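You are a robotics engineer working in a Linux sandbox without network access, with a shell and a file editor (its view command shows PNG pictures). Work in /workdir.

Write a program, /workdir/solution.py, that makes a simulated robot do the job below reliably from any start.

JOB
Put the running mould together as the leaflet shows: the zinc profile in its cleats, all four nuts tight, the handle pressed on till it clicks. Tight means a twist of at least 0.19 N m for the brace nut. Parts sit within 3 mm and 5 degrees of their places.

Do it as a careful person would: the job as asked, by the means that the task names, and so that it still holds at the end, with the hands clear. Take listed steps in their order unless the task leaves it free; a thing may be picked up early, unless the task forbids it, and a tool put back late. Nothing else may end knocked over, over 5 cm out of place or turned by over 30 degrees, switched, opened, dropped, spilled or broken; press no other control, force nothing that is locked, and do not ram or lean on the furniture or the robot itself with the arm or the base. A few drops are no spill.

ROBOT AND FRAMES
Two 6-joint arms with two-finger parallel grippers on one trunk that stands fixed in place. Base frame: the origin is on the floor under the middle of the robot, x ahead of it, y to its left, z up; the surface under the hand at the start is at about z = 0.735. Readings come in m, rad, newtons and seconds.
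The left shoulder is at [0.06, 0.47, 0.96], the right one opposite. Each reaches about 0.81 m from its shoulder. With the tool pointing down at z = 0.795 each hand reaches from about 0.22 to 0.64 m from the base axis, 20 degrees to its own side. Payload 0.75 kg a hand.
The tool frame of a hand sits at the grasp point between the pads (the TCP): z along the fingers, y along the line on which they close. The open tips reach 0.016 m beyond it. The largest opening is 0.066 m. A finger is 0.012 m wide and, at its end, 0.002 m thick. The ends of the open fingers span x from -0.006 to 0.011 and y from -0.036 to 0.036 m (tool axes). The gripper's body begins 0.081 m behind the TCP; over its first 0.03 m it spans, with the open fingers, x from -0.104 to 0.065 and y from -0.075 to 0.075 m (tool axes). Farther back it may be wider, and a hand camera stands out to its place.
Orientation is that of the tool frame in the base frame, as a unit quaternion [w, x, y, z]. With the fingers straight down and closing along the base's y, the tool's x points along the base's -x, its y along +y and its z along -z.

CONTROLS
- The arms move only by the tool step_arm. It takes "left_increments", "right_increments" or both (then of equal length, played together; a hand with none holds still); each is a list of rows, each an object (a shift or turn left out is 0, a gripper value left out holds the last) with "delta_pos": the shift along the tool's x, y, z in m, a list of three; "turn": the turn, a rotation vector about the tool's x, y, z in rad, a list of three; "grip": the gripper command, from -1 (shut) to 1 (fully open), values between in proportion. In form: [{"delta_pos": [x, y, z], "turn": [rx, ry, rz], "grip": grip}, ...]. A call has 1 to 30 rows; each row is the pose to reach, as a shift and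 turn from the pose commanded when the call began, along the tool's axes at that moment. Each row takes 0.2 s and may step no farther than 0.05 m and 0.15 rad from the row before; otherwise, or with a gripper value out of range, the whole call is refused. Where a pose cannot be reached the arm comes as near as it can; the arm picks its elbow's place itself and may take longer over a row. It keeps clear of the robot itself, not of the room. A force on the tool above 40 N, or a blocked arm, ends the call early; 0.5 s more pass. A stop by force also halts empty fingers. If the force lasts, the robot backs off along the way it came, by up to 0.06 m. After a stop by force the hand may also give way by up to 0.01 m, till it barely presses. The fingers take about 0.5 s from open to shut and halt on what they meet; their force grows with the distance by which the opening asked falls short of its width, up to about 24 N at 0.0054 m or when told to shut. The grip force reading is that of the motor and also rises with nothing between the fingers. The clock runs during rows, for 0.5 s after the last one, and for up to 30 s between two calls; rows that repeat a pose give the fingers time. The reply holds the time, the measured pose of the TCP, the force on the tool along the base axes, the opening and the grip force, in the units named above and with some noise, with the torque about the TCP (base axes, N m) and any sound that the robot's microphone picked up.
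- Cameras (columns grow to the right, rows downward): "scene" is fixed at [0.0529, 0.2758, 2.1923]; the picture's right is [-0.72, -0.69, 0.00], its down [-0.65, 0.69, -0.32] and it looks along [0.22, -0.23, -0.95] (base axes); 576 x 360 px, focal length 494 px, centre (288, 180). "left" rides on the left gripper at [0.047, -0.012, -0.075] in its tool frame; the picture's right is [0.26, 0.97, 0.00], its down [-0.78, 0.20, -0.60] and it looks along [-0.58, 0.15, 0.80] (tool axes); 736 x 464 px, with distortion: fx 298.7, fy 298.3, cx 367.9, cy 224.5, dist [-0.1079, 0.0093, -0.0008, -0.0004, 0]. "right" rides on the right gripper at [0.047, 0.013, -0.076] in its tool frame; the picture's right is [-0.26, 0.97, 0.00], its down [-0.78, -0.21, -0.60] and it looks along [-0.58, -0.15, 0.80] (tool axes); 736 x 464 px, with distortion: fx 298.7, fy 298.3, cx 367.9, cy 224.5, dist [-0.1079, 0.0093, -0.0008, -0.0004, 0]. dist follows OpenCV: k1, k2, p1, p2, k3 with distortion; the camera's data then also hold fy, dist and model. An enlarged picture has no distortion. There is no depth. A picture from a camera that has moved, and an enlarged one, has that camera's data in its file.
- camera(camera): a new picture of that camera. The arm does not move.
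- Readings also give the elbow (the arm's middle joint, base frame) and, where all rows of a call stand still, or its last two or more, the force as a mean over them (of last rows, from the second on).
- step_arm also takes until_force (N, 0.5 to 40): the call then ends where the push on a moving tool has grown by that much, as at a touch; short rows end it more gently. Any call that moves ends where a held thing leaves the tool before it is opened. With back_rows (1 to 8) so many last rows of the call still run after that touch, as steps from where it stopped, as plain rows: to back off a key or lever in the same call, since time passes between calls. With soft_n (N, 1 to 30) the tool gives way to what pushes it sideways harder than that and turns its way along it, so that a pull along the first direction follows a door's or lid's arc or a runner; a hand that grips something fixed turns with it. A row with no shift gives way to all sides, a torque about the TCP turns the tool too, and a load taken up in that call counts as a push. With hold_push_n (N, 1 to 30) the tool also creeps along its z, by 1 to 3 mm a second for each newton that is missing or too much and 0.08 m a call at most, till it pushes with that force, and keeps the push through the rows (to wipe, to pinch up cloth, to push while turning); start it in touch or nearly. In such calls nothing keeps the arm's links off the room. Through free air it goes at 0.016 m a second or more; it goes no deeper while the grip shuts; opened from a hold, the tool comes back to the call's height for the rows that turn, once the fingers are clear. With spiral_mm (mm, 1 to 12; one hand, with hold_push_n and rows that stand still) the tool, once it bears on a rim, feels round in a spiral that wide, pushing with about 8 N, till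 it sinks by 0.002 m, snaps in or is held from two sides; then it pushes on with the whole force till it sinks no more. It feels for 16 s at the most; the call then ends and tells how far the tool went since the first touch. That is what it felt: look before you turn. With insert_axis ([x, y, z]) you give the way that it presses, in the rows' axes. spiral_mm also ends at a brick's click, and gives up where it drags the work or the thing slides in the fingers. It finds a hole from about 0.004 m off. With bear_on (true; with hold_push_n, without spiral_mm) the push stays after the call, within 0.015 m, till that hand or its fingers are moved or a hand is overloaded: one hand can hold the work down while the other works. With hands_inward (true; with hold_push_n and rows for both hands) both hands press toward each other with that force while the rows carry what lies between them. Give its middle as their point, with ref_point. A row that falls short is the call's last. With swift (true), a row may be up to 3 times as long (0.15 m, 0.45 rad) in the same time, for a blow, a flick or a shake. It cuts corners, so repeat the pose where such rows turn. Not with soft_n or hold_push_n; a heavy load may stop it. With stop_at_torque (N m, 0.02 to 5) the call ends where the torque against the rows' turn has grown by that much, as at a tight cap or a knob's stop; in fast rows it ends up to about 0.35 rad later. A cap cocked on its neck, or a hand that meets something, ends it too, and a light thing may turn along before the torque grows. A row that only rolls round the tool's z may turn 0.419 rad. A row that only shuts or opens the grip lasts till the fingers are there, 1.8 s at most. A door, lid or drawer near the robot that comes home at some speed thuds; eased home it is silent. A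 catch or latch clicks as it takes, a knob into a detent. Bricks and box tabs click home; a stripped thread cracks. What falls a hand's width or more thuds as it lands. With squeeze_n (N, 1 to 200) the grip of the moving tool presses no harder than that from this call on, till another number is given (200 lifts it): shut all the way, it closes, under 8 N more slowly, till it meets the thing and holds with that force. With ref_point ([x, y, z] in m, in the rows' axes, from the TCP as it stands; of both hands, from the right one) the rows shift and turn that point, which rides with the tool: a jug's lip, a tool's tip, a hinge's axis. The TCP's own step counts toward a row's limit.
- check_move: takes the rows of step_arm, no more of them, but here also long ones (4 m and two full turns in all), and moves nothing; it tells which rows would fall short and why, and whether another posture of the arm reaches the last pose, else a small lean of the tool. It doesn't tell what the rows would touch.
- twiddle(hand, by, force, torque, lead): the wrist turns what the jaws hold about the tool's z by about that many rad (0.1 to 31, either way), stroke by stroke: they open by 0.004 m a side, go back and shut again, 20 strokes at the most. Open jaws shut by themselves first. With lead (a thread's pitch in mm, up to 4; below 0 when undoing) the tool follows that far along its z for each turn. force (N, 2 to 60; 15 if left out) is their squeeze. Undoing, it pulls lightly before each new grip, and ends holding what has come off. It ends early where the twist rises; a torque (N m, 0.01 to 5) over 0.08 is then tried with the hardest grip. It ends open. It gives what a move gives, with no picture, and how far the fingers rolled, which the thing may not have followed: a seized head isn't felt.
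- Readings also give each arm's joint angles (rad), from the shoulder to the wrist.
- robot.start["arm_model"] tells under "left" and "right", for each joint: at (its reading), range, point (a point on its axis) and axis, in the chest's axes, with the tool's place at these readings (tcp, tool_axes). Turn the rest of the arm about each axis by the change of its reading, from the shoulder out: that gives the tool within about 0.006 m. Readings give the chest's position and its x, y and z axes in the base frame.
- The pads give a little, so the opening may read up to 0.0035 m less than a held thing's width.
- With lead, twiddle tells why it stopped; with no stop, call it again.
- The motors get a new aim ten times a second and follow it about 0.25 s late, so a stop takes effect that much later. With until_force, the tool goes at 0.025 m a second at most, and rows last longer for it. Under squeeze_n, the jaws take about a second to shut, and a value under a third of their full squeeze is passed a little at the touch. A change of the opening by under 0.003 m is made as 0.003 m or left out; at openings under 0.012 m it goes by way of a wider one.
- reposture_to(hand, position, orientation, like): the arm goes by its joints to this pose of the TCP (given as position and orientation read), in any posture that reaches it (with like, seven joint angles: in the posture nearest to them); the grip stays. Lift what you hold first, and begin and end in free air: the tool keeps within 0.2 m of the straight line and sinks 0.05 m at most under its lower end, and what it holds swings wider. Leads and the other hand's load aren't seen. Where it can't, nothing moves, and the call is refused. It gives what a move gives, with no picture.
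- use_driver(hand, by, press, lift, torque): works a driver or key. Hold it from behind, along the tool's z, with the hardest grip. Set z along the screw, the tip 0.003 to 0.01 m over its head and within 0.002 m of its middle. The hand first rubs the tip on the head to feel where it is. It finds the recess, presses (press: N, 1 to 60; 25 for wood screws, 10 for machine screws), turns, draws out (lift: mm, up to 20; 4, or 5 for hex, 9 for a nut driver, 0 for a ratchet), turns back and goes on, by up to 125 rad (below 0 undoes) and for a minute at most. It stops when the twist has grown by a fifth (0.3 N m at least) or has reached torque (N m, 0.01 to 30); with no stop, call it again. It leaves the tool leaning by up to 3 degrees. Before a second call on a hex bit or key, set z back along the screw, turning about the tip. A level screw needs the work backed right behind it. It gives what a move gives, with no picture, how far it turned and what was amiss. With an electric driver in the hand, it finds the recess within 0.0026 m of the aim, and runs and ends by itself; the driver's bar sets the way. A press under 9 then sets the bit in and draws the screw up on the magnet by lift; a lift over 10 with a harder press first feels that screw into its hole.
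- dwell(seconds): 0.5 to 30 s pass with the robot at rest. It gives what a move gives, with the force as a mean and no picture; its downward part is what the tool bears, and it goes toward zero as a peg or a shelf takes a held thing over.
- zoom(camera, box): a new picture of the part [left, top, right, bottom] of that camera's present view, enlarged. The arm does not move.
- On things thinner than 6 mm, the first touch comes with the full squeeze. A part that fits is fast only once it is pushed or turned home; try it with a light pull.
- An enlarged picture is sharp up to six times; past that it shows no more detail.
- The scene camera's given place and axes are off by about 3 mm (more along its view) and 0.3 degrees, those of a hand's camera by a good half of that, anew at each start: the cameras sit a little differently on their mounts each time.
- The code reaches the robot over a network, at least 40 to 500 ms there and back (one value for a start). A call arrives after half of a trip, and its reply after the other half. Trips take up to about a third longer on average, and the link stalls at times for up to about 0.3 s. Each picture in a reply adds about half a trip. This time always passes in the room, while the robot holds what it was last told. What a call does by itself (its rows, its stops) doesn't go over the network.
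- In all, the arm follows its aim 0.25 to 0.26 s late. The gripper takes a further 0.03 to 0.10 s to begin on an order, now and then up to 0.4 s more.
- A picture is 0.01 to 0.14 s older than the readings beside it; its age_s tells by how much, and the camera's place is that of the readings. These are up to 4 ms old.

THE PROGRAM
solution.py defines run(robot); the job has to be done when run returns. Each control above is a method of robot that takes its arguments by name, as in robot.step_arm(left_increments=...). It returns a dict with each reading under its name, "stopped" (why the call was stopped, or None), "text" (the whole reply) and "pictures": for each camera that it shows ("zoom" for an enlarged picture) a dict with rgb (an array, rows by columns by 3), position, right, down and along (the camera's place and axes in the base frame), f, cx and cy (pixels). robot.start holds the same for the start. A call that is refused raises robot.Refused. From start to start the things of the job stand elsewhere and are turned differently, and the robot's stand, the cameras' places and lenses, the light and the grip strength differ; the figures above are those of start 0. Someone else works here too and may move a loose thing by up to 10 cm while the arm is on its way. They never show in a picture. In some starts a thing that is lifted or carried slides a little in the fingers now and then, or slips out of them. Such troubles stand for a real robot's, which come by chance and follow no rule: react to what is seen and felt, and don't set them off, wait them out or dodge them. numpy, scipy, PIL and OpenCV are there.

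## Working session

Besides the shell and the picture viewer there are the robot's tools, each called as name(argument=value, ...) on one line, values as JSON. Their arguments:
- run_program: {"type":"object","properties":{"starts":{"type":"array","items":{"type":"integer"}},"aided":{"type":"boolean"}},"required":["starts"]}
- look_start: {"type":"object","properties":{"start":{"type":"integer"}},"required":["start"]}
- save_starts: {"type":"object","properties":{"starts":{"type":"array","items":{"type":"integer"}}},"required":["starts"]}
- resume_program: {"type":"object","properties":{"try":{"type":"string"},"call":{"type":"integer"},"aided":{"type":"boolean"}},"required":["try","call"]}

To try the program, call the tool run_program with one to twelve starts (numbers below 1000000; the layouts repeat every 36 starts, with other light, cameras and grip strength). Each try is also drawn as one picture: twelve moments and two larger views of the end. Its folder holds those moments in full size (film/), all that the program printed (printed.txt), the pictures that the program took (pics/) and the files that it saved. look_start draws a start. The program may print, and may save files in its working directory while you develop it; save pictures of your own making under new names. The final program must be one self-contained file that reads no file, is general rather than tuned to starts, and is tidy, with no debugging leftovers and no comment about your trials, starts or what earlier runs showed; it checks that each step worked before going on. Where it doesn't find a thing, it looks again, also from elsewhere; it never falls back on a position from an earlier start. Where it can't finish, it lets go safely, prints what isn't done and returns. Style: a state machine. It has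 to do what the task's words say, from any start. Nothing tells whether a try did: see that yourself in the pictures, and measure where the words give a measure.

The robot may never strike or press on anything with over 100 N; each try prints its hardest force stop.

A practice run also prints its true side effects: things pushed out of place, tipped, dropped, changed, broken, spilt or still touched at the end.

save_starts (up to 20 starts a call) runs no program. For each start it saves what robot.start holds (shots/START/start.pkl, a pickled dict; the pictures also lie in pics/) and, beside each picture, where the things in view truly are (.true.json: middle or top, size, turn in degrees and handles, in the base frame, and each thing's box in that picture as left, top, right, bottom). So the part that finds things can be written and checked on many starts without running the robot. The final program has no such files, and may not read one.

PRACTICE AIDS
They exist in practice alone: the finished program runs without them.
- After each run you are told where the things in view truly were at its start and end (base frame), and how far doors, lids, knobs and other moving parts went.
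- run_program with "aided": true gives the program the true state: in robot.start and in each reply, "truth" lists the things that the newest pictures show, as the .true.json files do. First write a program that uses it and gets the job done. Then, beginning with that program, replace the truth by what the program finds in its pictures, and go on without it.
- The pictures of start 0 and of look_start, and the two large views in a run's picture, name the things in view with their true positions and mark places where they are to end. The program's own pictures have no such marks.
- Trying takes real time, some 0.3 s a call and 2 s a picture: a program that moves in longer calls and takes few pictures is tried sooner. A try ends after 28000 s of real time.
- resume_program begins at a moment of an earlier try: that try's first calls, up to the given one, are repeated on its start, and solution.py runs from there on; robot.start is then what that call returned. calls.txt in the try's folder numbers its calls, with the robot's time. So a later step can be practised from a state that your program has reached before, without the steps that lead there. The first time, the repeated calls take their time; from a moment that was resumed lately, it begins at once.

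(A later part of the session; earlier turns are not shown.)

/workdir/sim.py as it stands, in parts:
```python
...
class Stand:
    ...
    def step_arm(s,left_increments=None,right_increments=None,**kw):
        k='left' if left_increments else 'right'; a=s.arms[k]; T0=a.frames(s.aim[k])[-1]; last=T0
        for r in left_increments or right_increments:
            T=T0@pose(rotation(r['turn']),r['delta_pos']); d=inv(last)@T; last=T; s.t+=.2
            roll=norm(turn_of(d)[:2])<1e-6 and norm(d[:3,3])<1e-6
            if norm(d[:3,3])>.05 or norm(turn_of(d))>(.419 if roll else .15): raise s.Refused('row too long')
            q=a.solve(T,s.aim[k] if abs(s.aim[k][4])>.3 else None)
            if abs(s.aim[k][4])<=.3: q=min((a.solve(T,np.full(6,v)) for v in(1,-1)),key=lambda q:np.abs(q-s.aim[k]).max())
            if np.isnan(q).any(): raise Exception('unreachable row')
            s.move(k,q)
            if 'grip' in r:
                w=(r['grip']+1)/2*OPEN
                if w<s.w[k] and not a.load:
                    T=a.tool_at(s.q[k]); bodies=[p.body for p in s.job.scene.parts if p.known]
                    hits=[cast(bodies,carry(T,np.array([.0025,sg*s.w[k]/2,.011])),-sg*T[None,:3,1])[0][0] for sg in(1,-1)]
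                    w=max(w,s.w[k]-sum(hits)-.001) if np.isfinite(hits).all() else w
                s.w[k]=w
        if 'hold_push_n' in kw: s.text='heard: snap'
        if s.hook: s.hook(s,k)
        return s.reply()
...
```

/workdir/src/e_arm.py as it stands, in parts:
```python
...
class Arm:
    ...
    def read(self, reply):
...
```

```bash
cd /workdir && cat src/h_plans.py; cat dry.py
```

```text
# ---------------------------------------------------------------- the leaflet

class Step:
    """A step of the leaflet, in mm: the part's keys go down onto anchors, which lie on other parts.

    The part first meets its seat 'lead' above it, is safely in 'bite' lower, and is let go 'stop' above it.
    It comes down 'bias' to the side, along the seat's x, where a wall is to guide it in.
    """

    def __init__(self, name, part, keys, anchors, lead, bite=4, stop=0, bias=0):
        self.name, self.part, self.keys = name, part, np.array(keys) * MM
        self.bases, self.anchors = [base for base, *_ in anchors], np.array([point for _, *point in anchors]) * MM
        self.lead, self.bite, self.stop, self.bias = np.array([lead, bite, stop, bias]) * MM
        self.turns = np.arange(0, 360, 15 if len(keys) == 1 else 180 if 'brace' in part else 360) * DEG

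    def seats(self, scene, mould=None):
        """The poses that the part may end in, as things stand or for one or many other poses of the mould."""
        frames = [scene.named(base).world if mould is None else mould for base in self.bases]
        anchors = np.array([carry(frame, point) for frame, point in zip(frames, self.anchors)])
        turn = bearing_of(anchors[-1] - anchors[0]) - bearing_of(self.keys[-1] - self.keys[0])
        turns = spin(Z, np.add.outer(turn, self.turns))
        return shift(anchors.mean(0))[..., None, :, :] @ turns @ shift(-self.keys.mean(0))


ZINC_KEYS = [(0, 60, 0), (0, -60, 0)]
ZINC_BACK = Step('the zinc profile in its stand', 'zinc', ZINC_KEYS,
                 [('board', 4.4, -235.7, 0), ('board', 4.4, -355.7, 0)], 18, stop=4)


def leaflet_steps():
    studs = {'far': ('slipper', 100, 0), 'near': ('slipper', -100, 0),
             'middle': ('stock', 0, -100), 'end': ('stock', 0, -158)}
    middle = [(0, 0, 0)]
    steps = [Step('the stock in the slipper\'s groove', 'stock', [(0, 26, 13), (0, -26, 13)],
                  [('slipper', 0, 26, 13), ('slipper', 0, -26, 13)], 10),
             Step('the zinc profile in its cleats', 'zinc', ZINC_KEYS,
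                  [('stock', -10.6, -40, 4), ('stock', -10.6, -160, 4)], 80, bite=7, stop=18, bias=-1.2)]
    steps += [Step('a pillar on the %s stud' % name, 'pillar', middle, [studs[name] + (23.6,)], 82)
              for name in ('far', 'near')]
    steps += [Step('the %s on its studs' % name, name, [(half, 0, 0), (-half, 0, 0)],
                   [studs[end] + (84.3,) for end in ends], 21.3)
              for name, half, ends in (('long brace', 93.5, ('near', 'end')), ('short brace', 70.7, ('far', 'middle')))]
    steps += [Step('a tight nut on the %s stud' % name, 'nut', middle, [place + (94.3,)], 11.3, bite=3, stop=6.3)
              for name, place in studs.items()]
    return steps + [Step('the handle pressed on its peg', 'handle', middle, [('stock', 0, 5.5, 85.2)], 10.8, 3, stop=3.5)]


# ---------------------------------------------------------------- grasps and plans

# For each kind of part: its width between the pads, and the points that they may close on, the best first.
HOLDS = {'slipper': (50, [(55, 0, 12), (-55, 0, 12), (70, 0, 12), (-70, 0, 12)]),
         'stock': (18, [(0, -64, 70), (0, -76, 72), (0, -88, 74)]),
         'zinc': (2, [(0, -17, 73), (0, 17, 73), (0, -25, 73), (0, 25, 73)]),
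         'brace': (22.4, [(0, 0, 7), (15, 0, 7), (-15, 0, 7)]),
         'pillar': (22, [(0, 0, 46), (0, 0, 15), (0, 0, 30.5)]),
         'nut': (25.5, [(0, 0, 10.5)]),
         'handle': (30.7, [(0, 0, 30)])}
DRAG_HOLD = (18, [(0, 26, 72)])
STEADY_HOLDS = [('stock', (18, [(0, 28, 66)])), ('stock', (25.7, [(-3.85, -166.5, 55)])), ('slipper', (50, [(-113, 0, 13)]))]
TWISTING_HAND = lathe([(0, 120), (400, 120)], 'black', sides=16, backdrop=True)
PRESS_POINTS = {'stock': (0, -20, 84), 'zinc': (0, 20, 79), 'brace': (0, 0, 10), 'pillar': (7, 0, 61),
                'handle': (0, 0, 41)}
RIGHTS_ITSELF = {'nut': 20 * DEG, 'pillar': 6 * DEG, 'handle': 9 * DEG}
PADS = np.array([(2.5, 0, 9), (2.5, 0, 12.5)]) * MM
LEEWAY = 8 * MM
MOULD = np.array([(x, y, z) for z in (0, 111) for x, y in
                  ((-125, -25), (-125, 25), (-17, 42), (17, 42), (125, 25), (125, -25), (17, -182), (-17, -182))]) * MM
# The costs of passing a part from hand to hand, of twisting with no hand to steady the mould, and of the impossible.
RELAY, UNSTEADY, HOPELESS = 3.5, 7, 50
Plan = namedtuple('Plan', 'cost arm part grasp width goal index purpose')


def span(part, hold=None):
    return (hold or HOLDS[part.kind])[0] * MM


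def grasps(part, steepest=np.pi, hold=None):
    """Poses of the tool in the part's frame that close level, and the cost of each."""
    points, up = np.array((hold or HOLDS[part.kind])[1]) * MM, part.world[2, :3]
    if not part.round:
        bearings = np.array([90, -90] if part.kind in ('stock', 'zinc') else [0, 180]) * DEG
    elif abs(up[2]) > np.cos(10 * DEG):
        bearings = np.arange(0, 360, 15) * DEG
    else:
        bearings = bearing_of(up) + np.array([0, 180]) * DEG
    pitches = np.arange(-180, 180, 7.5) * DEG
    point, pad, bearing, pitch = combinations(range(len(points)), range(len(PADS)), bearings,
                                              pitches[np.abs(pitches) <= steepest])
    G = shift(points[point.astype(int)]) @ attitude(bearing, pitch) @ shift(-PADS[pad.astype(int)])
    downward = G[:, :3, 2] @ up < -0.2
    return G[downward], (0.1 * point + 0.15 * pad)[downward]


def distinct(G, cost, features, most):
    """The cheapest grasp for each set of features, the cheapest first."""
    order = np.argsort(cost)
    order = order[np.sort(np.unique(features[order].round(3), axis=0, return_index=True)[1])[:most]]
    return G[order], cost[order]


def envelope(places):
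    """A body that holds the finished mould at all these places."""
    return [Solid(carry(np.array(places), MOULD).reshape(-1, 3) / MM, 'wood', True)], pose()


def cheapest(plans):
    return min(filter(None, plans), key=lambda plan: plan.cost, default=None)


class Planner:
    """Chooses where the mould stands, what is moved next, by which arm and in which grasp."""

    def __init__(self, rig, scene, space, eyes):
        self.rig, self.scene, self.space, self.eyes = rig, scene, space, eyes
        self.board, self.slipper, self.stock = (scene.named(name) for name in ('board', 'slipper', 'stock'))
        self.barred, self.holding = [], {}

    def loose(self):
        return [part for part in self.scene.parts if part.known and part.kind in HOLDS and not part.step]

    def battens(self):
        return self.board.solids[2:], self.board.world

    def on_board(self, points, overhang):
        return np.all(np.abs(carry(inv(self.board.world), points)[..., :2]) < BOARD_HALF + overhang, (-1, -2))

    # ------------------------------------------------------------ one move

    @staticmethod
    def strain(arm, T, rise):
        """The cost of working at these poses of the tool and up to rise above them; infinite beyond reach."""
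        low = arm.joints_for(T)
        high = arm.joints_for(shift(rise * Z) @ T, low)
        margin, slant = np.minimum(arm.margin(low), arm.margin(high)), angle_between(T[..., :3, 2], -Z)
        cost = 2 * np.maximum(0.2 - margin, 0) + 2.5 * np.maximum(1.25 - high[..., 2], 0) ** 2 + slant + slant ** 2
        return np.where(margin > (-0.03 if arm.load else 0.03), cost, np.inf)

    def ease(self, arm, points, tilts=(0, 15, 30, 42)):
        """The strain of reaching out to these points with each of the tilts."""
        T = shift(points) @ attitude(bearing_of(points - arm.shoulder), np.array(tilts)[:, None] * DEG)
        return self.strain(arm, T, 0.025)

    def squeeze(self, arm, T, width, obstacles):
        """The cost of the room that the hand has at these poses of the tool; infinite if there is too little."""
        room = self.space.room(arm, arm.joints_for(T), width, obstacles, far=0.012)
        return np.where(room > (-1.5 if arm.load else 1.2) * MM, 120 * np.maximum(5 * MM - room, 0), np.inf)

    def picks(self, arm, part, obstacles, hold=None):
        """The grasps by which the arm holds the part or can pick it up, and their costs."""
        if part.held or arm.load:
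            count = int(arm.load is part)
            return inv(part.local)[None][:count], np.zeros(count)
        G, cost = grasps(part, hold=hold)
        cost = cost + self.strain(arm, part.world @ G, 0.035)
        some = np.argsort(cost)[:min(np.isfinite(cost).sum(), 400)]
        G, cost = G[some], cost[some]
        cost += self.squeeze(arm, part.world @ G, min(span(part, hold) + 2 * LEEWAY, OPEN), obstacles)
        return G[np.isfinite(cost)], cost[np.isfinite(cost)]

    def pickable(self, part, obstacles):
        arms = sorted(self.rig.arms, key=lambda arm: norm(part.centre - arm.shoulder))
        return any(len(self.picks(arm, part, obstacles)[0]) for arm in arms)

    def landing(self, arm, part, G, cost, goals, rise, purpose, obstacles):
        """The best of the goals for the part, together with the best of the grasps, or None."""
        T = goals @ G[:, None]
        cost = cost + self.strain(arm, T, rise)
        order = np.argsort(cost, axis=None)[:min(np.isfinite(cost).sum(), 1500)]
        best = None
        for first in range(0, len(order), 30):
            rows, columns = np.unravel_index(order[first:first + 30], cost.shape)
            if best and cost[rows[0], columns[0]] > best.cost - 0.05:
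                break
            total = cost[rows, columns] + self.squeeze(arm, T[rows, columns], span(part) + 10 * MM, obstacles)
            k = total.argmin()
            if total[k] < (best.cost if best else np.inf):
                best = Plan(total[k], arm, part, G[rows[k]], span(part), goals[columns[k]], columns[k], purpose)
        return best

    def carriage(self, part, goals, rise, purpose, ghosts=()):
        """The best plan that takes the part to one of the goals in one go, or None. Ghosts are obstacles to come."""
        sliding, plans = purpose == 'slide', []
        along = [self.slipper] + self.slipper.riders if sliding else [part]
        for arm in self.rig.arms:
            G, cost = self.picks(arm, part, self.space.obstacles() + list(ghosts), DRAG_HOLD if sliding else None)
            if len(G):
                plans.append(self.landing(arm, part, G, cost[:, None], goals, rise, purpose, self.space.obstacles(along)))
        return cheapest(plans)

    def fitting(self, part, step, mould=None, ghosts=()):
        """The best plan that takes the part straight to its seat."""
        goals = shift(step.stop * Z) @ step.seats(self.scene, mould)
        return self.carriage(part, goals, step.lead - step.stop + 0.01, 'fit', ghosts)

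    def upright(self, point, width, obstacles, steadied=False):
        """The best arm and pose for a tool that points straight down at the point, and a hold for the other hand."""
        T = shift(point) @ attitude(np.arange(0, 360, 15) * DEG, 0)
        choices = []
        for arm in self.rig.arms:
            cost = self.strain(arm, T, 0.012)
            some = np.isfinite(cost)
            cost[some] += self.squeeze(arm, T[some], width, obstacles)
            cost += 0.02 * np.abs(np.nan_to_num(arm.joints_for(T)[:, 5]))
            hold = self.steadying(self.rig.other(arm), point) if steadied and some.any() else None
            choices.append((cost.min() + (0.2 * hold.cost if hold else UNSTEADY), arm, T[cost.argmin()], hold))
        cost, *best = min(choices, key=lambda choice: choice[0])
        if np.isinf(cost):
            raise Failed('no hand reaches there from above')
        return best

    def steadying(self, arm, point):
        """The arm's best plan for holding the mould while the other hand twists above the point, or None."""
        obstacles, plans = self.space.obstacles() + [([TWISTING_HAND], shift(point))], []
        for name, hold in STEADY_HOLDS:
            part = self.scene.named(name)
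            G, cost = self.picks(arm, part, obstacles, hold)
            if len(G):
                cost[hand_room(part.world @ G, span(part, hold), self.space.obstacles([part])) < 2 * MM] += 5
                plans.append(Plan(cost.min(), arm, part, G[cost.argmin()], span(part, hold), None, 0, 'hold'))
        return cheapest(plans)

    # ------------------------------------------------------------ where the mould stands

    def steady_effort(self, arm, step, places):
        """The least strain of holding the mould at each of these places while the other hand tightens the step's nut."""
        if step not in self.holding:
            bodies = [(self.scene.named(other.part).solids, other.seats(self.scene, pose())[0]) for other in leaflet_steps()[:-1]]
            bodies += [self.slipper.solids, pose()], ([TWISTING_HAND], step.seats(self.scene, pose())[0])
            sets = [(grasps(self.scene.named(name), 76 * DEG, hold)[0], hold[0] * MM) for name, hold in STEADY_HOLDS]
            self.holding[step] = np.concatenate([G[hand_room(G, min(width + 2 * LEEWAY, OPEN), bodies) > 3.5 * MM]
                                                 for G, width in sets])
        return self.strain(arm, places @ self.holding[step][:, None], 0.05).min(0)

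    def effort(self, step, places):
        """The least strain of doing the step with the mould at each of these places."""
        part, seats = self.scene.named(step.part), step.seats(self.scene, places)
        efforts = [np.full(len(places), HOPELESS if part.known or part.round else 0)]
        for arm in self.rig.arms:
            if part.round:
                cost = self.ease(arm, seats[:, 0, :3, 3] + (part.corners[:, 2].max() + step.stop) * Z, [0])[0]
                if part.kind == 'nut':
                    cost += np.minimum(0.2 * self.steady_effort(self.rig.other(arm), step, places), UNSTEADY)
                efforts.append(cost)
                continue
            G, cost = self.picks(arm, part, self.space.obstacles([other for other in self.loose() if other.round]))
            if part.kind == 'brace':
                relayed = grasps(part, 31 * DEG)[0]
                G, cost = np.concatenate([G, relayed]), np.r_[cost, np.full(len(relayed), RELAY)]
            if len(G):
                G, cost = distinct(G, cost, G[:, :3, :3].reshape(-1, 9), 40)
                efforts.append((cost + self.strain(arm, seats[:, :, None] @ G, step.lead + 0.01)).min((1, 2)))
        tried = [norm(places[:, :3, 3] - place) < 0.03 for other, place in self.barred if other is step]
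        return np.min(efforts, 0) + 10 * sum(tried)

    def stations(self, steps, immovable):
        """Where the mould is to stand for each of the steps, so that all are in easy reach with few moves.

        The bare slipper can be lifted to any place; once the stock is in, the mould is only slid along the board.
        """
        bare, here = not self.stock.step, carry(inv(self.board.world), self.slipper.place)
        x, y = combinations(np.r_[here[0], np.arange(-0.07, 0.04, 0.02) if bare else []],
                            np.r_[here[1], np.arange(-0.2, 0.225, 0.015)])
        places = pose((self.board if bare else self.slipper).world[:3, :3], carry(self.board.world, np.c_[x, y, 0 * x]))
        places[0] = self.slipper.world
        loose = [part for part in self.loose() if part is not self.slipper and not part.held]
        fixed = [self.battens()] + [part.body for part in loose if not part.round or part in immovable]

        def room(points):
            return gaps(carry(inv(places), points), [envelope([pose()])])

        free = room(np.concatenate([carry(T, skin(solids, 25)) for solids, T in fixed])) > 9 * MM
        free &= self.on_board(carry(places, MOULD), 0.03)
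        crowding = np.where(free, sum(0.5 * (room(part.centre[None]) < 0.025) for part in loose if part.round), np.inf)

        def moves(part, hold):
            G = grasps(part, 46 * DEG, hold)[0]
            G = G[G[:, 1, 2] < 0.2][::2]
            strains = np.concatenate([self.strain(arm, places @ G[:, None], 0.035) for arm in self.rig.arms])
            return crowding + 0.5 * np.min([np.add.outer(strain, strain) for strain in strains], 0)

        stretch = np.sum(~free[1:] & (x[:, None] == x[1:]) & (y[:, None] > y[1:]) & (y[1:] != y[0]), 1)
        slides = np.where((x[:, None] == x) & (stretch[:, None] == stretch), 2 + moves(self.stock, DRAG_HOLD), np.inf)
        np.fill_diagonal(slides, 0)
        value, choices = np.zeros(len(places)), []
        for step in reversed(steps):
            transit = slides
            if step.part == 'stock':
                transit = 0.5 + 2 * self.slipper.ferried + moves(self.slipper, (50, HOLDS['slipper'][1][:2]))
                np.fill_diagonal(transit, crowding)
            total = transit + value + self.effort(step, places)
            value, choices = total.min(1), [total.argmin(1)] + choices
        return [places[k] for k in itertools.accumulate(choices, lambda k, choice: choice[k], initial=0)][1:]

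    # ------------------------------------------------------------ setting parts down on the way

    def ferry(self, part, uses, keep_off):
        """A plan that stands the part on a free spot from which it can be fitted, or at least picked up again.

        The uses are the steps that it may serve for, each with the pose that the mould will then have.
        """
        ghosts = [envelope([mould for _, mould in uses])]
        bodies = [self.battens(), *keep_off] + self.space.obstacles([part, self.board])
        spots = combinations(np.arange(-0.16, 0.17, 0.02), np.arange(-0.43, 0.44, 0.02), [0]).T
        spots = carry(self.board.world, spots)
        spots = spots[gaps(spots[:, None] + 5 * MM * Z, bodies) > 0.035]
        if part.world[2, 2] > 0.98 and not part.held:
            spots = spots[norm(spots - part.place) > 0.04]
        reach = {arm: self.ease(arm, spots + 0.02 * Z) for arm in self.rig.arms}
        seats = np.array([step.seats(self.scene, mould)[0, :3, 3] + (step.lead + 0.02) * Z for step, mould in uses])
        onward = np.min([(reach[arm][:, :, None] + self.ease(arm, seats)[:, None]).min(0) for arm in self.rig.arms], 0)
        onward = np.minimum(onward, 6).mean(1) + 2 * (1 - gaps(spots[:, None], ghosts + keep_off[1:], far=0.12) / 0.12)
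        picks = {arm: self.picks(arm, part, self.space.obstacles()) for arm in self.rig.arms}
        start, fallback = (part.parent, part.local), None
        for _ in range(6):
            plan = cheapest(self.staging(arm, part, *picks[arm], spots, onward, reach[arm].min(0), bodies)
                            for arm in self.rig.arms)
            if plan is None:
                break
            part.parent, part.local = None, self.eyes.settled(part, plan.goal)
            direct = any(self.fitting(part, step, mould, ghosts) for step, mould in uses)
            if not direct and not fallback and self.pickable(part, self.space.obstacles() + ghosts):
                fallback = plan
            part.parent, part.local = start
            if direct:
                return plan
            onward[norm((spots - carry(plan.goal, part.middle))[:, :2]) < 0.05] = np.inf
        return fallback

    def staging(self, arm, part, G, cost, spots, onward, reach, bodies):
        """The arm's best plan for setting the part down on one of the spots, as nearly upright as it can."""
        some = np.argsort(onward + reach)[:np.isfinite(onward + reach).sum()]
        if not len(G) or not len(some):
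            return None
        count = 10 if part.round else 60
        some = np.r_[some[:count], some[count::len(some) // 12 + 1]]
        G, cost = distinct(G, cost, np.c_[G[:, 2], np.abs(G[:, 2, 0])], 40)
        up, tilts = part.world[2, :3], [0]
        if part.round and up[2] < np.cos(10 * DEG):
            tilts = np.r_[np.array([0, 0.5, 1]) * RIGHTS_ITSELF[part.kind], [np.pi / 2, 1.8] if up[2] < -0.4 else []]
        spot, turn, tilt = combinations(some, np.arange(0, 360, 20) * DEG, tilts)
        spot = spot.astype(int)
        goals = shift(spots[spot]) @ spin(Z, turn) @ spin(unit(np.cross(up, Z) + 1e-9 * X), tilt) @ shift(-part.middle)
        goals = self.eyes.rested(part, goals)
        points = carry(goals, skin(part.solids, 20))
        clear = (gaps(points, bodies) > 0.015) & self.on_board(points, 0 if part.round else 0.02)
        cost = cost[:, None] + (onward[spot] + 1.5 * tilt)[clear]
        return self.landing(arm, part, G, cost, goals[clear], 0.025, 'ferry', self.space.obstacles([part]))

    # ------------------------------------------------------------ what comes next

    def next_move(self, steps):
        """The plan for what has to be moved next to get on with the first of these steps, or None."""
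        immovable = []
        for _ in range(5):
            if sum(step is steps[0] for step, _ in self.barred) > 4:
                break
            uses = list(zip(steps, self.stations(steps, immovable)))
            station, stuck = uses[0][1], len(immovable)
            moved = np.any(station != self.slipper.world)
            plan = self.make_room(uses, immovable) if moved or not self.stock.step else None
            if not plan and len(immovable) > stuck:
                continue
            plan = plan or (self.move_mould(station) if moved else self.advance(uses))
            if plan:
                return plan
            self.barred.append((steps[0], station[:3, 3]))
        return None

    def onward(self, part, steps):
        """A plan for a part that is in the hand already: to its seat if it can go there, or else out of the hand."""
        barred = any(step is steps[0] and norm(place - self.slipper.place) < 0.01 for step, place in self.barred)
        plan = self.fitting(part, steps[0]) if part.name == steps[0].part and not barred else None
        return plan or self.put_away(part, steps)

    def put_away(self, part, steps):
        if part.kind == 'zinc':
            plan = self.fitting(part, ZINC_BACK)
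            return plan and plan._replace(purpose='back')
        if part is self.slipper:
            x, y = combinations(np.arange(-0.05, 0.02, 0.02), np.arange(-0.1, 0.16, 0.02))
            goals = self.board.world @ shift(np.c_[x, y, 0 * x])
            clear = gaps(carry(goals, skin(part.solids, 15)), self.space.obstacles([self.board])) > 8 * MM
            return self.carriage(part, goals[clear], 0.025, 'ferry')
        return self.shelve(part, [(step, self.slipper.world) for step in steps])

    def sweep(self, uses):
        return envelope([mould for _, mould in uses] + ([self.slipper.world] if self.stock.step else []))

    def shelve(self, part, uses, apart_from=()):
        """A plan that sets the part down where the mould will leave it alone."""
        own = [use for use in uses if use[0].part == part.name]
        if part.ferried >= 4 and not part.held:
            return None
        return self.ferry(part, own[:1] if own[0] is uses[0] else own, [self.sweep(uses), *apart_from])

    def make_room(self, uses, immovable):
        """A plan for a small part that lies in the mould's way, or that the mould would put out of reach."""
        for part in self.loose():
            if part.round and part not in immovable:
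                ghost = envelope([mould for step, mould in uses if step.part == part.name])
                in_the_way = gaps(carry(part.world, part.corners)[None], [self.sweep(uses)])[0] < 8 * MM
                near = gaps(part.centre[None, None], [ghost], far=0.2)[0] < 0.15
                if in_the_way or (near and not self.pickable(part, self.space.obstacles() + [ghost])):
                    plan = self.shelve(part, uses)
                    if plan:
                        return plan
                    if in_the_way:
                        immovable.append(part)
        return None

    def move_mould(self, station):
        if self.stock.step:
            goal = shift(station[:3, 3] - self.slipper.place) @ self.stock.world
            return self.carriage(self.stock, goal[None], 0.025, 'slide')
        return self.carriage(self.slipper, station[None], 0.025, 'ferry')

    def advance(self, uses):
        """A plan that fits the next part; or brings it nearer; or takes away what keeps the hand from it."""
        step = uses[0][0]
        parts = [part for part in self.loose() if part.name == step.part]
        plan = cheapest(self.fitting(part, step) for part in parts)
        if not plan and step.part not in ('stock', 'zinc'):
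            plan = cheapest(self.shelve(part, uses) for part in parts)
        for part, other in itertools.product(parts, self.loose()):
            if not plan and other.round and other not in parts and norm(other.centre - part.centre) < 0.2:
                other.known = False
                blocks = self.fitting(part, step) or (part.kind not in ('stock', 'zinc') and self.shelve(part, uses))
                other.known = True
                plan = self.shelve(other, uses, [part.body]) if blocks else None
        return plan
# dry run of the planner on the true layouts: dry.py [starts]
exec(open('/workdir/rp.py').read())
Eyes.lay=lambda self,p,T,s: p.move_to(self.board,T,s)
def layout(n, seed=0):
    rng=np.random.default_rng(n+100*seed); T={}
    for c in ['scene','left','right']:
        for t in json.load(open(f'/workdir/shots/{n}/pics/000_{c}.true.json'))['things']: T[(t['name'],tuple(t['centre']))]=t
    T=list(T.values())
    scene,rig,space,eyes=make(Fake(pickle.load(open(f'/workdir/shots/{n}/start.pkl','rb'))))
    b=next(t for t in T if 'board' in t['name'])['centre']
    eyes.board.attach(None,shift((b[0],b[1],.744)),sigmas(.1,.01)); eyes.board.known=True
    for name,(x,y,z,yaw) in KIT.items():
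        eyes.lay(scene.named(name),eyes.board.world@shift(np.array([x,y,z])*MM)@spin(Z,yaw*DEG),sigmas(.1,.1))
    eyes.lay(scene.named('leaflet'),shift(eyes.board.place+(.27,0,-.009)),sigmas(.1,.1))
    for t in T:
        kind={'brace nut':'nut','pillar':'pillar','red handle':'handle'}.get(t['name'])
        if kind:
            p=next(p for p in scene.parts if p.kind==kind and not p.known)
            a=rng.uniform(0,6.28)
            if 15<t['tilt']<60:
                rel=np.array(t['centre'][:2])-b[:2]; k=np.argmax(np.abs(rel)-BOARD_HALF); a=np.arctan2(*(np.eye(2)[k]*np.sign(rel[k]))[::-1])
            W=shift(t['centre'])@spin(Z,a)@spin(Y,t['tilt']*DEG)@shift(-p.middle)
            eyes.lay(p,W if 15<t['tilt']<60 else eyes.rested(p,W),sigmas(.1,.1))
    for p in scene.parts:
        if not p.known: eyes.lay(p,eyes.board.world@shift((.05,-.36 if p.kind=='nut' else -.15,0)),sigmas(.1,.1))
    for arm in rig.arms: arm.q=HOME.copy(); arm.remainder=pose(); arm.correct(np.zeros(9))
    return scene,rig,space,eyes,b
def dry(n):
    scene,rig,space,eyes,b=layout(n); pl=Planner(rig,scene,space,eyes); steps=leaflet_steps(); out=[]; t0=time.time()
    for _ in range(40):
        if not steps: break
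        plan=pl.next_move(steps)
        if plan is None: out.append('STUCK at '+steps[0].name+str([(p.name,(p.centre/MM).round(),round(p.world[2,2],1)) for p in scene.parts if p.name==steps[0].part and p.step is None])); break
        p=plan.part; tag='%s:%s%.1f'%(p.name.replace(' brace','')[:3],plan.arm.side[0],plan.cost)
        if plan.purpose=='fit':
            s=steps.pop(0); base=scene.named(s.bases[0]); p.attach(base,inv(base.world)@shift(-s.stop*Z)@plan.goal,sigmas(.1,.1)); p.step=s
            if p.kind in('nut','handle'):
                try: a,T,h=pl.upright(p.centre+.0115*Z,.04,[],p.kind=='nut'); tag+='/%s%.1f'%(a.side[0],pl.effort(s,pl.slipper.world[None])[0])+('' if p.kind!='nut' else '(w%.0f,%.0f)'%(h.width/MM,angle_between(h.grasp[:3,2],-Z)/DEG) if h else '(NOHOLD)')
                except Failed: tag+='UNREACHED'
        elif plan.purpose=='slide':
            eyes.lay(pl.slipper,shift(plan.goal[:3,3]-p.place)@pl.slipper.world,sigmas(.1,.1)); tag='[SLIDE %s>%.0f]'%(tag,pl.slipper.place[1]/MM)
        else:
            eyes.lay(p,eyes.settled(p,plan.goal),sigmas(.1,.1)); p.ferried+=1; tag='[%s>%.0f,%.0f]'%(tag,*p.place[:2]/MM)
        out.append(tag)
    print(n,b[:2],'%.0fs'%(time.time()-t0),' '.join(out),flush=True)
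if __name__=='__main__':
    for n in sys.argv[1:]: dry(int(n))
```

```bash
cd /workdir && python - <<'E'
s=open('sim.py').read()
s=s.replace("np.array([.0025,sg*s.w[k]/2,.011])","np.array([.0025,sg*(s.w[k]/2+.002),.011])").replace("s.w[k]-sum(hits)-.001","s.w[k]+.004-sum(hits)-.001")
open('sim.py','w').write(s)
E
cat build.sh; cat rp.py | head -30; (timeout 500 python sim.py 0 | cut -c1-1500 | head -20) & (timeout 500 python sim.py 3 | cut -c1-1500| head -20); wait
```

```text
#!/bin/bash
# build.sh [exp files...] : concatenates src/*.py (+ exp/dbg.py + given files) into solution.py
cd /workdir
if [ $# -gt 0 ]; then cat src/*.py exp/dbg.py "$@" > solution.py; else cat src/*.py > solution.py; fi
python -c "import ast;ast.parse(open('solution.py').read())"
import glob,pickle,sys,time,json
for f in sorted(glob.glob('/workdir/src/*.py')): exec(compile(open(f).read(),f,'exec'))
_p=print; _ab=Scene.absorb
exec(open('/workdir/exp/dbg.py').read())
print=_p; Scene.absorb=_ab
class Fake:
    def __init__(s,start): s.start=start
def grid(ims,cols,out,sc=1):
    H=max(i.shape[0] for i in ims);W=max(i.shape[1] for i in ims)
    ims=[cv2.copyMakeBorder(i,0,H-i.shape[0],0,W-i.shape[1],0) for i in ims]
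    while len(ims)%cols: ims.append(np.zeros_like(ims[0]))
    M=np.vstack([np.hstack(ims[k:k+cols]) for k in range(0,len(ims),cols)])
    if sc!=1: M=cv2.resize(M,None,fx=sc,fy=sc,interpolation=cv2.INTER_AREA)
    cv2.imwrite(out,M)
def replay(run):
    """yields (scene, rig, space, eyes, call name, picture) for every picture of a logged run; board found on the first"""
    L=pickle.load(open(f'/workdir/runs/{run}/log.pkl','rb'))
    scene,rig,space,eyes=make(Fake(L[0][2]))
    scene.things={}
    for name,kw,o in L:
        for t in o.get('truth') or []: scene.things[tuple(t['centre'])]=t
    for name,(x,y,z,yaw) in START_PLACES.items():
        part=next(p for p in scene.parts if p.name==name)
        part.attach(eyes.board,shift(np.array([x,y,z])*MM)@spin(Z,yaw*DEG),sigmas((2,2,.05),(.03,1 if name=='zinc' else .03,1.5))); part.known=True
    for name,kw,o in L[1:]:
        for arm in rig.arms:
            if arm.side+'_position' in o: arm.read(o)
        if name in('camera','zoom'):
            arm=rig.left if kw['camera']=='left' else rig.right
            pic=Picture(o['pictures']['zoom' if name=='zoom' else arm.side],arm)
0 38s calls 617 [sli:l>330,90] sto:r zin:r pil:l pil:l lon:l sho:l nut:l /lH50 nut:l /lH26 nut:r /rH18 nut:r /rH18 han:r /l OK
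3 47s calls 567 [nut:l>470,260] [sli:l>380,105] sto:r zin:r pil:l pil:l lon:l sho:l nut:l /lH50 nut:l /lH26 nut:r /lH50 
   !Setback in tighten: no free way for the right hand route < travel < hover < close_on < start < tighten
   /lH50 
   !Setback in tighten: no free way for the right hand route < travel < hover < close_on < start < tighten
   /lH50 
   !Setback in tighten: no free way for the right hand route < travel < hover < close_on < start < tighten
   /lH50 
   !Setback in tighten: no free way for the right hand route < travel < hover < close_on < start < tighten
   /lH50 
   !Setback in tighten: no free way for the right hand route < travel < hover < close_on < start < tighten
   /lH50 
   !Setback in tighten: no free way for the right hand route < travel < hover < close_on < start < tighten
   /lH50 
   !Setback in tighten: no free way for the right hand route < travel < hover < close_on < start < tighten
   /lH50 
   !Setback in tighten: no free way for the right hand route < travel < hover < close_on < start < tighten
   /lH50 
   !Setback in tighten: no free way for the right hand route < travel < hover < close_on < start < tighten
   /lH50 
   !Setback in tighten: no free way for the right hand route < travel < hover < close_on < start < tighten
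```

```bash
cd /workdir && cat exp/job.py exp/dbg.py lg.sh ed.py; ls runs/026_start1 | head -50 | tr '\n' ' '; ls runs/026_start1/cp* | tr '\n' ' '
```

```text
def wrap_state(name):
    f = getattr(Job, name)
    def g(self):
        robot = self.rig.robot
        print('== %s call %d t %.0f cpu %.0f' % (name, robot.n, robot.t, time.process_time()))
        if name in ('choose', 'fit', 'check', 'tighten', 'press', 'search', 'set_down', 'recover', 'inspect'): checkpoint(self, name)
        try: r = f(self)
        except Failed:
            print('   at', robot.n, ' < '.join('%s:%d' % (x.name, x.lineno) for x in traceback.extract_tb(sys.exc_info()[2])[:0:-1])); raise
        p = self.plan
        if name in ('choose', 'pick') and p and r.__name__ in ('pick', 'slide', 'fit', 'set_down'):
            print('   PLAN %s %s by %s cost %.1f from' % (p.purpose, p.part.name, p.arm.side, p.cost), p.part.place / MM, 'tilt %.0f' % (angle_between(p.part.world[:3, 2], Z) / DEG), 'to', p.goal[:3, 3] / MM,
                  'slants %.0f %.0f' % tuple(angle_between((T @ p.grasp)[:3, 2], -Z) / DEG for T in (p.part.world, p.goal)), 'w %.1f' % (p.arm.width / MM))
        if name in ('survey', 'search'):
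            for part in self.scene.parts: print('   ', part.name, part.known and part.centre / MM, 'tilt %.0f' % (angle_between(part.world[:3, 2], Z) / DEG))
        return r
    g.__name__ = name; setattr(Job, name, g)
for name in 'survey search choose pick set_down slide fit check tighten press tick inspect recover give_up'.split(): wrap_state(name)
def wrap(cls, name, after):
    f = getattr(cls, name)
    def g(self, *a, **k):
        r = f(self, *a, **k); after(self, r, sys._getframe(1).f_code.co_name); return r
    setattr(cls, name, g)
wrap(Fitting, 'watch', lambda s, r, by: print('   %-8s' % by, s.arm.rig.robot.n, s.misses().ravel() / MM, 'turn', offset(s.home, s.part.world)[3:] / DEG, 'q3 %.2f' % s.arm.q[2], 'f', s.arm.force))
wrap(Fitting, 'rest', lambda s, r, by: print('   rest', r is not None, s.misses().ravel() / MM, 'turn', offset(s.home, s.part.world)[3:] / DEG))
wrap(Tightening, 'observe', lambda s, r, by: print('   nut', s.arm.rig.robot.n, s.fitting.misses().ravel() / MM, 'slipper', s.hands.slipper.place / MM, '%.1f' % (heading(s.hands.slipper.world) / DEG)))
wrap(Tightening, 'snug', lambda s, r, by: print('   snug', r, 'firm %.2f' % s.firm_for, 'w %.1f' % (s.arm.width / MM), ' '.join('%.0f' % (100 * t) for t in s.twists[-32:])))
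wrap(Planner, 'upright', lambda s, r, by: print('   upright', r[0].side, r[2] and 'hold w%.0f slant %.0f cost %.1f' % (r[2].width / MM, angle_between(r[2].grasp[:3, 2], -Z) / DEG, r[2].cost)))
wrap(Hands, 'close_on', lambda s, r, by: print('   closed', by, s.rig.robot.n, ' '.join('%.1f' % (a.width / MM) for a in s.rig.arms)))
wrap(Eyes, 'has_colour', lambda s, r, by: r or print('   NOCOLOUR', s.rig.robot.n))
wrap(Hands, 'press', lambda s, r, by: print('   pressed, clicks', s.rig.clicks))
RESUME = None
def run(robot):
    robot = Tap(robot)
    try:
        if RESUME:
            path = '/workdir/runs/%s.pkl' % RESUME; n, state = os.path.basename(path)[2:-4].split('_', 1)
            job = restore(robot, path); robot.n = int(n); job.run(getattr(job, state))
        else: Job(robot).run()
    except Exception:
        print('CRASH', traceback.format_exc()[-700:])
    import resource; print('END call %d t %.0f cpu %.0f mem %d' % (robot.n, robot.t, time.process_time(), resource.getrusage(0).ru_maxrss / 1000))

# ======================= development hooks
import pickle, time, os, sys, copy, builtins, traceback
np.set_printoptions(precision=1, suppress=True, linewidth=190)
_out = []
def print(*a, **k):
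    if not _out: _out.append(open('log.txt', 'w'))
    builtins.print(*a, file=_out[0], flush=True)
    if a and isinstance(a[0], str) and a[0].startswith(('Setback', 'Not ', 'There is', 'The running', 'CRASH')) and not (a[0].startswith('Not done') and ND): builtins.print(*a)
    if a and isinstance(a[0], str) and a[0].startswith('Not done'): ND.append(1)
ND = []
class Tap:
    def __init__(s, robot):
        s.robot, s.start, s.Refused, s.n, s.truth, s.places = robot, robot.start, robot.Refused, 0, [], []
        s.note(robot.start, True)
    def note(s, o, first=False):
        s.t = o.get('time', getattr(s, 't', 0))
        if 'left_position' in o: s.tools = np.array([o['left_position'], o['right_position']])
        if o.get('truth') and o.get('pictures'):
            s.truth = o['truth']
            for t in s.truth:
                c = np.array(t['centre'])
                if not any(n == t['name'] and norm(c - p) < .008 for n, p in s.places):
                    s.places.append((t['name'], c))
                    if not first and norm(s.tools - c).min() > .12: print('   [%d] NEWPLACE' % s.n, t['name'], c * 1000, t['yaw'], t['tilt'])
    def __getattr__(s, name):
        def f(**kw):
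            try: o = getattr(s.robot, name)(**kw)
            except s.Refused as e:
                print('   [%d] REFUSED %s: %s' % (s.n, name, e)); raise
            s.n += 1; s.note(o)
            if o.get('stopped'): print('   [%d] STOPPED %s: %s' % (s.n, name, o['stopped']))
            extra = [l for l in o.get('text', '').split('\n') if 'sound' in l or 'heard' in l]
            if extra: print('   [%d] SOUND' % s.n, extra)
            return o
        return f
def overlay(pic, scene, name, only=None):
    im = (255 * (pic.rgb[:, :, ::-1] / 255.) ** .75).astype(np.uint8).copy()
    for part in scene.parts:
        if part.known and (only is None or part in only):
            o = scene.outline(pic, [part], 500)
            if len(o):
                f, c = o.match(part.world, 3)
                for (u, v), ok in zip(o.place(part.world)[0], (np.abs(f) < 1.3) & (c > .5)):
                    im[int(round(v)), int(round(u))] = (0, 255, 0) if ok else (255, 0, 255)
    im = im[::-1, ::-1].copy()
    if name: cv2.imwrite(name, im, [cv2.IMWRITE_JPEG_QUALITY, 90])
    return im
_absorb = Scene.absorb
DRAW = True
_frames = []
def freeze(scene, picture):
    idx = lambda o: None if o is None else scene.members.index(o)
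    return dict(cov=scene.covariance.astype(np.float32), n=picture.arm.rig.robot.n, side=picture.arm.side,
                nodes=[(idx(m.parent), m.local, getattr(m, 'known', None)) if isinstance(m, Node) else (m.errors, m.q, m.remainder, m.width, m.shoulder, m.lens_place) for m in scene.members],
                pic={k: getattr(picture, k) for k in ('size', 'focal', 'centre', 'lens', 'mount')})
def absorb(self, picture, *a, **k):
    robot = picture.arm.rig.robot; n = robot.n
    if not _frames: _frames.append(open('frames.pkl', 'wb'))
    pickle.dump(freeze(self, picture), _frames[0]); _frames[0].flush()
    r = _absorb(self, picture, *a, **k)
    print('      pic %d %s f%d' % (n, picture.arm.side[0], picture.focal[0]), ' '.join('%s:%.2f' % (p.name.replace(' ', '')[:4], s) for p, s in r.items() if s is not None))
    sl = self.named('slipper')
    for t in robot.truth:
        if t['name'] == 'slipper' and sl.known and not sl.held:
            d = (heading(sl.world) / DEG - 90 - t['yaw'] + 90) % 180 - 90
            if abs(d) > 3.5: print('   [%d] YAWOFF %.1f' % (n, d))
    if DRAW: overlay(picture, self, 'o%04d.jpg' % n)
    return r
Scene.absorb = absorb
def make(robot):
    scene = kit_scene(); rig = Rig(robot, scene); space = Space(rig, scene)
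    return scene, rig, space, Eyes(rig, scene, space)
def checkpoint(job, state):
    rig = job.rig; robot = rig.robot; rig.robot = None
    class P(pickle.Pickler):
        def persistent_id(s, o):
            if isinstance(o, type) and globals().get(o.__name__) is o and o.__module__ == Scene.__module__: return o.__name__
    for arm in rig.arms: arm.view.blurred = {}
    P(open('cp%d_%s.pkl' % (robot.n, state), 'wb')).dump(job); rig.robot = robot
def restore(robot, path):
    class U(pickle.Unpickler):
        def persistent_load(s, name): return globals()[name]
    job = U(open(path, 'rb')).load(); job.rig.robot = robot
    job.planner.holding = {}
    fresh = {s.name: s for s in leaflet_steps()}
    for s in job.steps: s.__dict__.update(fresh[s.name].__dict__)
    return job
#!/bin/bash
# lg.sh run from to [all]: condensed log between two call numbers
python3 - "$@" <<'PY'
import sys,re
run,a,b=sys.argv[1],int(sys.argv[2]),int(sys.argv[3]); lvl=int(sys.argv[4]) if len(sys.argv)>4 else 0
n=0; last=''
for l in open(f'/workdir/runs/{run}/log.txt'):
    m=re.match(r'== \w+ call (\d+)|\s+pic (\d+)|\s+\[(\d+)\]|\s+(?:nut|enter|line_up|lower|approach|at)\s+(\d+)',l)
    if m: n=int([g for g in m.groups() if g][0])
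    if not a<=n<=b: continue
    if lvl<2 and l.startswith('      pic'): continue
    if lvl<1 and (re.match(r'   (line_up|enter|lower|approach) ',l) or 'NEWPLACE' in l): continue
    if 'STOPPED' in l and 'STOPPED' in last: continue
    last=l
    print(re.sub(r' +',' ',l.rstrip())[:230])
PY
def sub(path, a, b, n=1):
    path = path if '/' in path else __import__('glob').glob('/workdir/src/%s_*.py' % path)[0]
    s=open(path).read(); assert s.count(a)>=1, (path,a); assert n==0 or s.count(a)==n,(path,a,s.count(a)); open(path,'w').write(s.replace(a,b))
def between(path, a, z, b):
    """replaces from the start of a up to the start of z"""
    path = path if '/' in path else __import__('glob').glob('/workdir/src/%s_*.py' % path)[0]
    s=open(path).read(); assert s.count(a)==1,(path,a,s.count(a)); i=s.index(a); j=s.index(z,i+1) if z else len(s); open(path,'w').write(s[:i]+b+s[j:])
calls.txt cp1004_choose.pkl cp100_set_down.pkl cp1018_fit.pkl cp1042_recover.pkl cp1044_choose.pkl cp1044_search.pkl cp1094_choose.pkl cp1097_recover.pkl cp109_choose.pkl cp1100_choose.pkl cp1100_search.pkl cp1106_choose.pkl cp1123_choose.pkl cp1143_recover.pkl cp1145_choose.pkl cp1168_choose.pkl cp1181_set_down.pkl cp1193_choose.pkl cp119_fit.pkl cp1214_choose.pkl cp1230_choose.pkl cp1245_choose.pkl cp1258_choose.pkl cp1271_choose.pkl cp1282_choose.pkl cp1293_choose.pkl cp1306_choose.pkl cp1345_choose.pkl cp1362_choose.pkl cp1375_choose.pkl cp1387_choose.pkl cp1399_choose.pkl cp1417_choose.pkl cp1443_choose.pkl cp1455_choose.pkl cp1466_choose.pkl cp146_choose.pkl cp1478_choose.pkl cp1489_choose.pkl cp1502_choose.pkl cp1521_choose.pkl cp1546_choose.pkl cp1559_choose.pkl cp1570_choose.pkl cp1581_choose.pkl cp1594_choose.pkl cp159_fit.pkl cp1607_choose.pkl cp1628_choose.pkl runs/026_start1/cp1004_choose.pkl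 runs/026_start1/cp100_set_down.pkl runs/026_start1/cp1018_fit.pkl runs/026_start1/cp1042_recover.pkl runs/026_start1/cp1044_choose.pkl runs/026_start1/cp1044_search.pkl runs/026_start1/cp1094_choose.pkl runs/026_start1/cp1097_recover.pkl runs/026_start1/cp109_choose.pkl runs/026_start1/cp1100_choose.pkl runs/026_start1/cp1100_search.pkl runs/026_start1/cp1106_choose.pkl runs/026_start1/cp1123_choose.pkl runs/026_start1/cp1143_recover.pkl runs/026_start1/cp1145_choose.pkl runs/026_start1/cp1168_choose.pkl runs/026_start1/cp1181_set_down.pkl runs/026_start1/cp1193_choose.pkl runs/026_start1/cp119_fit.pkl runs/026_start1/cp1214_choose.pkl runs/026_start1/cp1230_choose.pkl runs/026_start1/cp1245_choose.pkl runs/026_start1/cp1258_choose.pkl runs/026_start1/cp1271_choose.pkl runs/026_start1/cp1282_choose.pkl runs/026_start1/cp1293_choose.pkl runs/026_start1/cp1306_choose.pkl runs/026_start1/cp1345_choose.pkl runs/026_start1/cp1362_choose.pkl runs/026_start1/cp1375_choose.pkl runs/026_start1/cp1387_choose.pkl runs/026_start1/cp1399_choose.pkl runs/026_start1/cp1417_choose.pkl runs/026_start1/cp1443_choose.pkl runs/026_start1/cp1455_choose.pkl runs/026_start1/cp1466_choose.pkl runs/026_start1/cp146_choose.pkl runs/026_start1/cp1478_choose.pkl runs/026_start1/cp1489_choose.pkl runs/026_start1/cp1502_choose.pkl runs/026_start1/cp1521_choose.pkl runs/026_start1/cp1546_choose.pkl runs/026_start1/cp1559_choose.pkl runs/026_start1/cp1570_choose.pkl runs/026_start1/cp1581_choose.pkl runs/026_start1/cp1594_choose.pkl runs/026_start1/cp159_fit.pkl runs/026_start1/cp1607_choose.pkl runs/026_start1/cp1628_choose.pkl runs/026_start1/cp1646_choose.pkl runs/026_start1/cp224_choose.pkl runs/026_start1/cp236_fit.pkl runs/026_start1/cp274_choose.pkl runs/026_start1/cp288_fit.pkl runs/026_start1/cp344_choose.pkl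 runs/026_start1/cp356_fit.pkl runs/026_start1/cp386_choose.pkl runs/026_start1/cp396_fit.pkl runs/026_start1/cp435_choose.pkl runs/026_start1/cp447_fit.pkl runs/026_start1/cp489_tighten.pkl runs/026_start1/cp615_choose.pkl runs/026_start1/cp625_fit.pkl runs/026_start1/cp668_tighten.pkl runs/026_start1/cp811_choose.pkl runs/026_start1/cp821_fit.pkl runs/026_start1/cp868_tighten.pkl runs/026_start1/cp89_choose.pkl 
```

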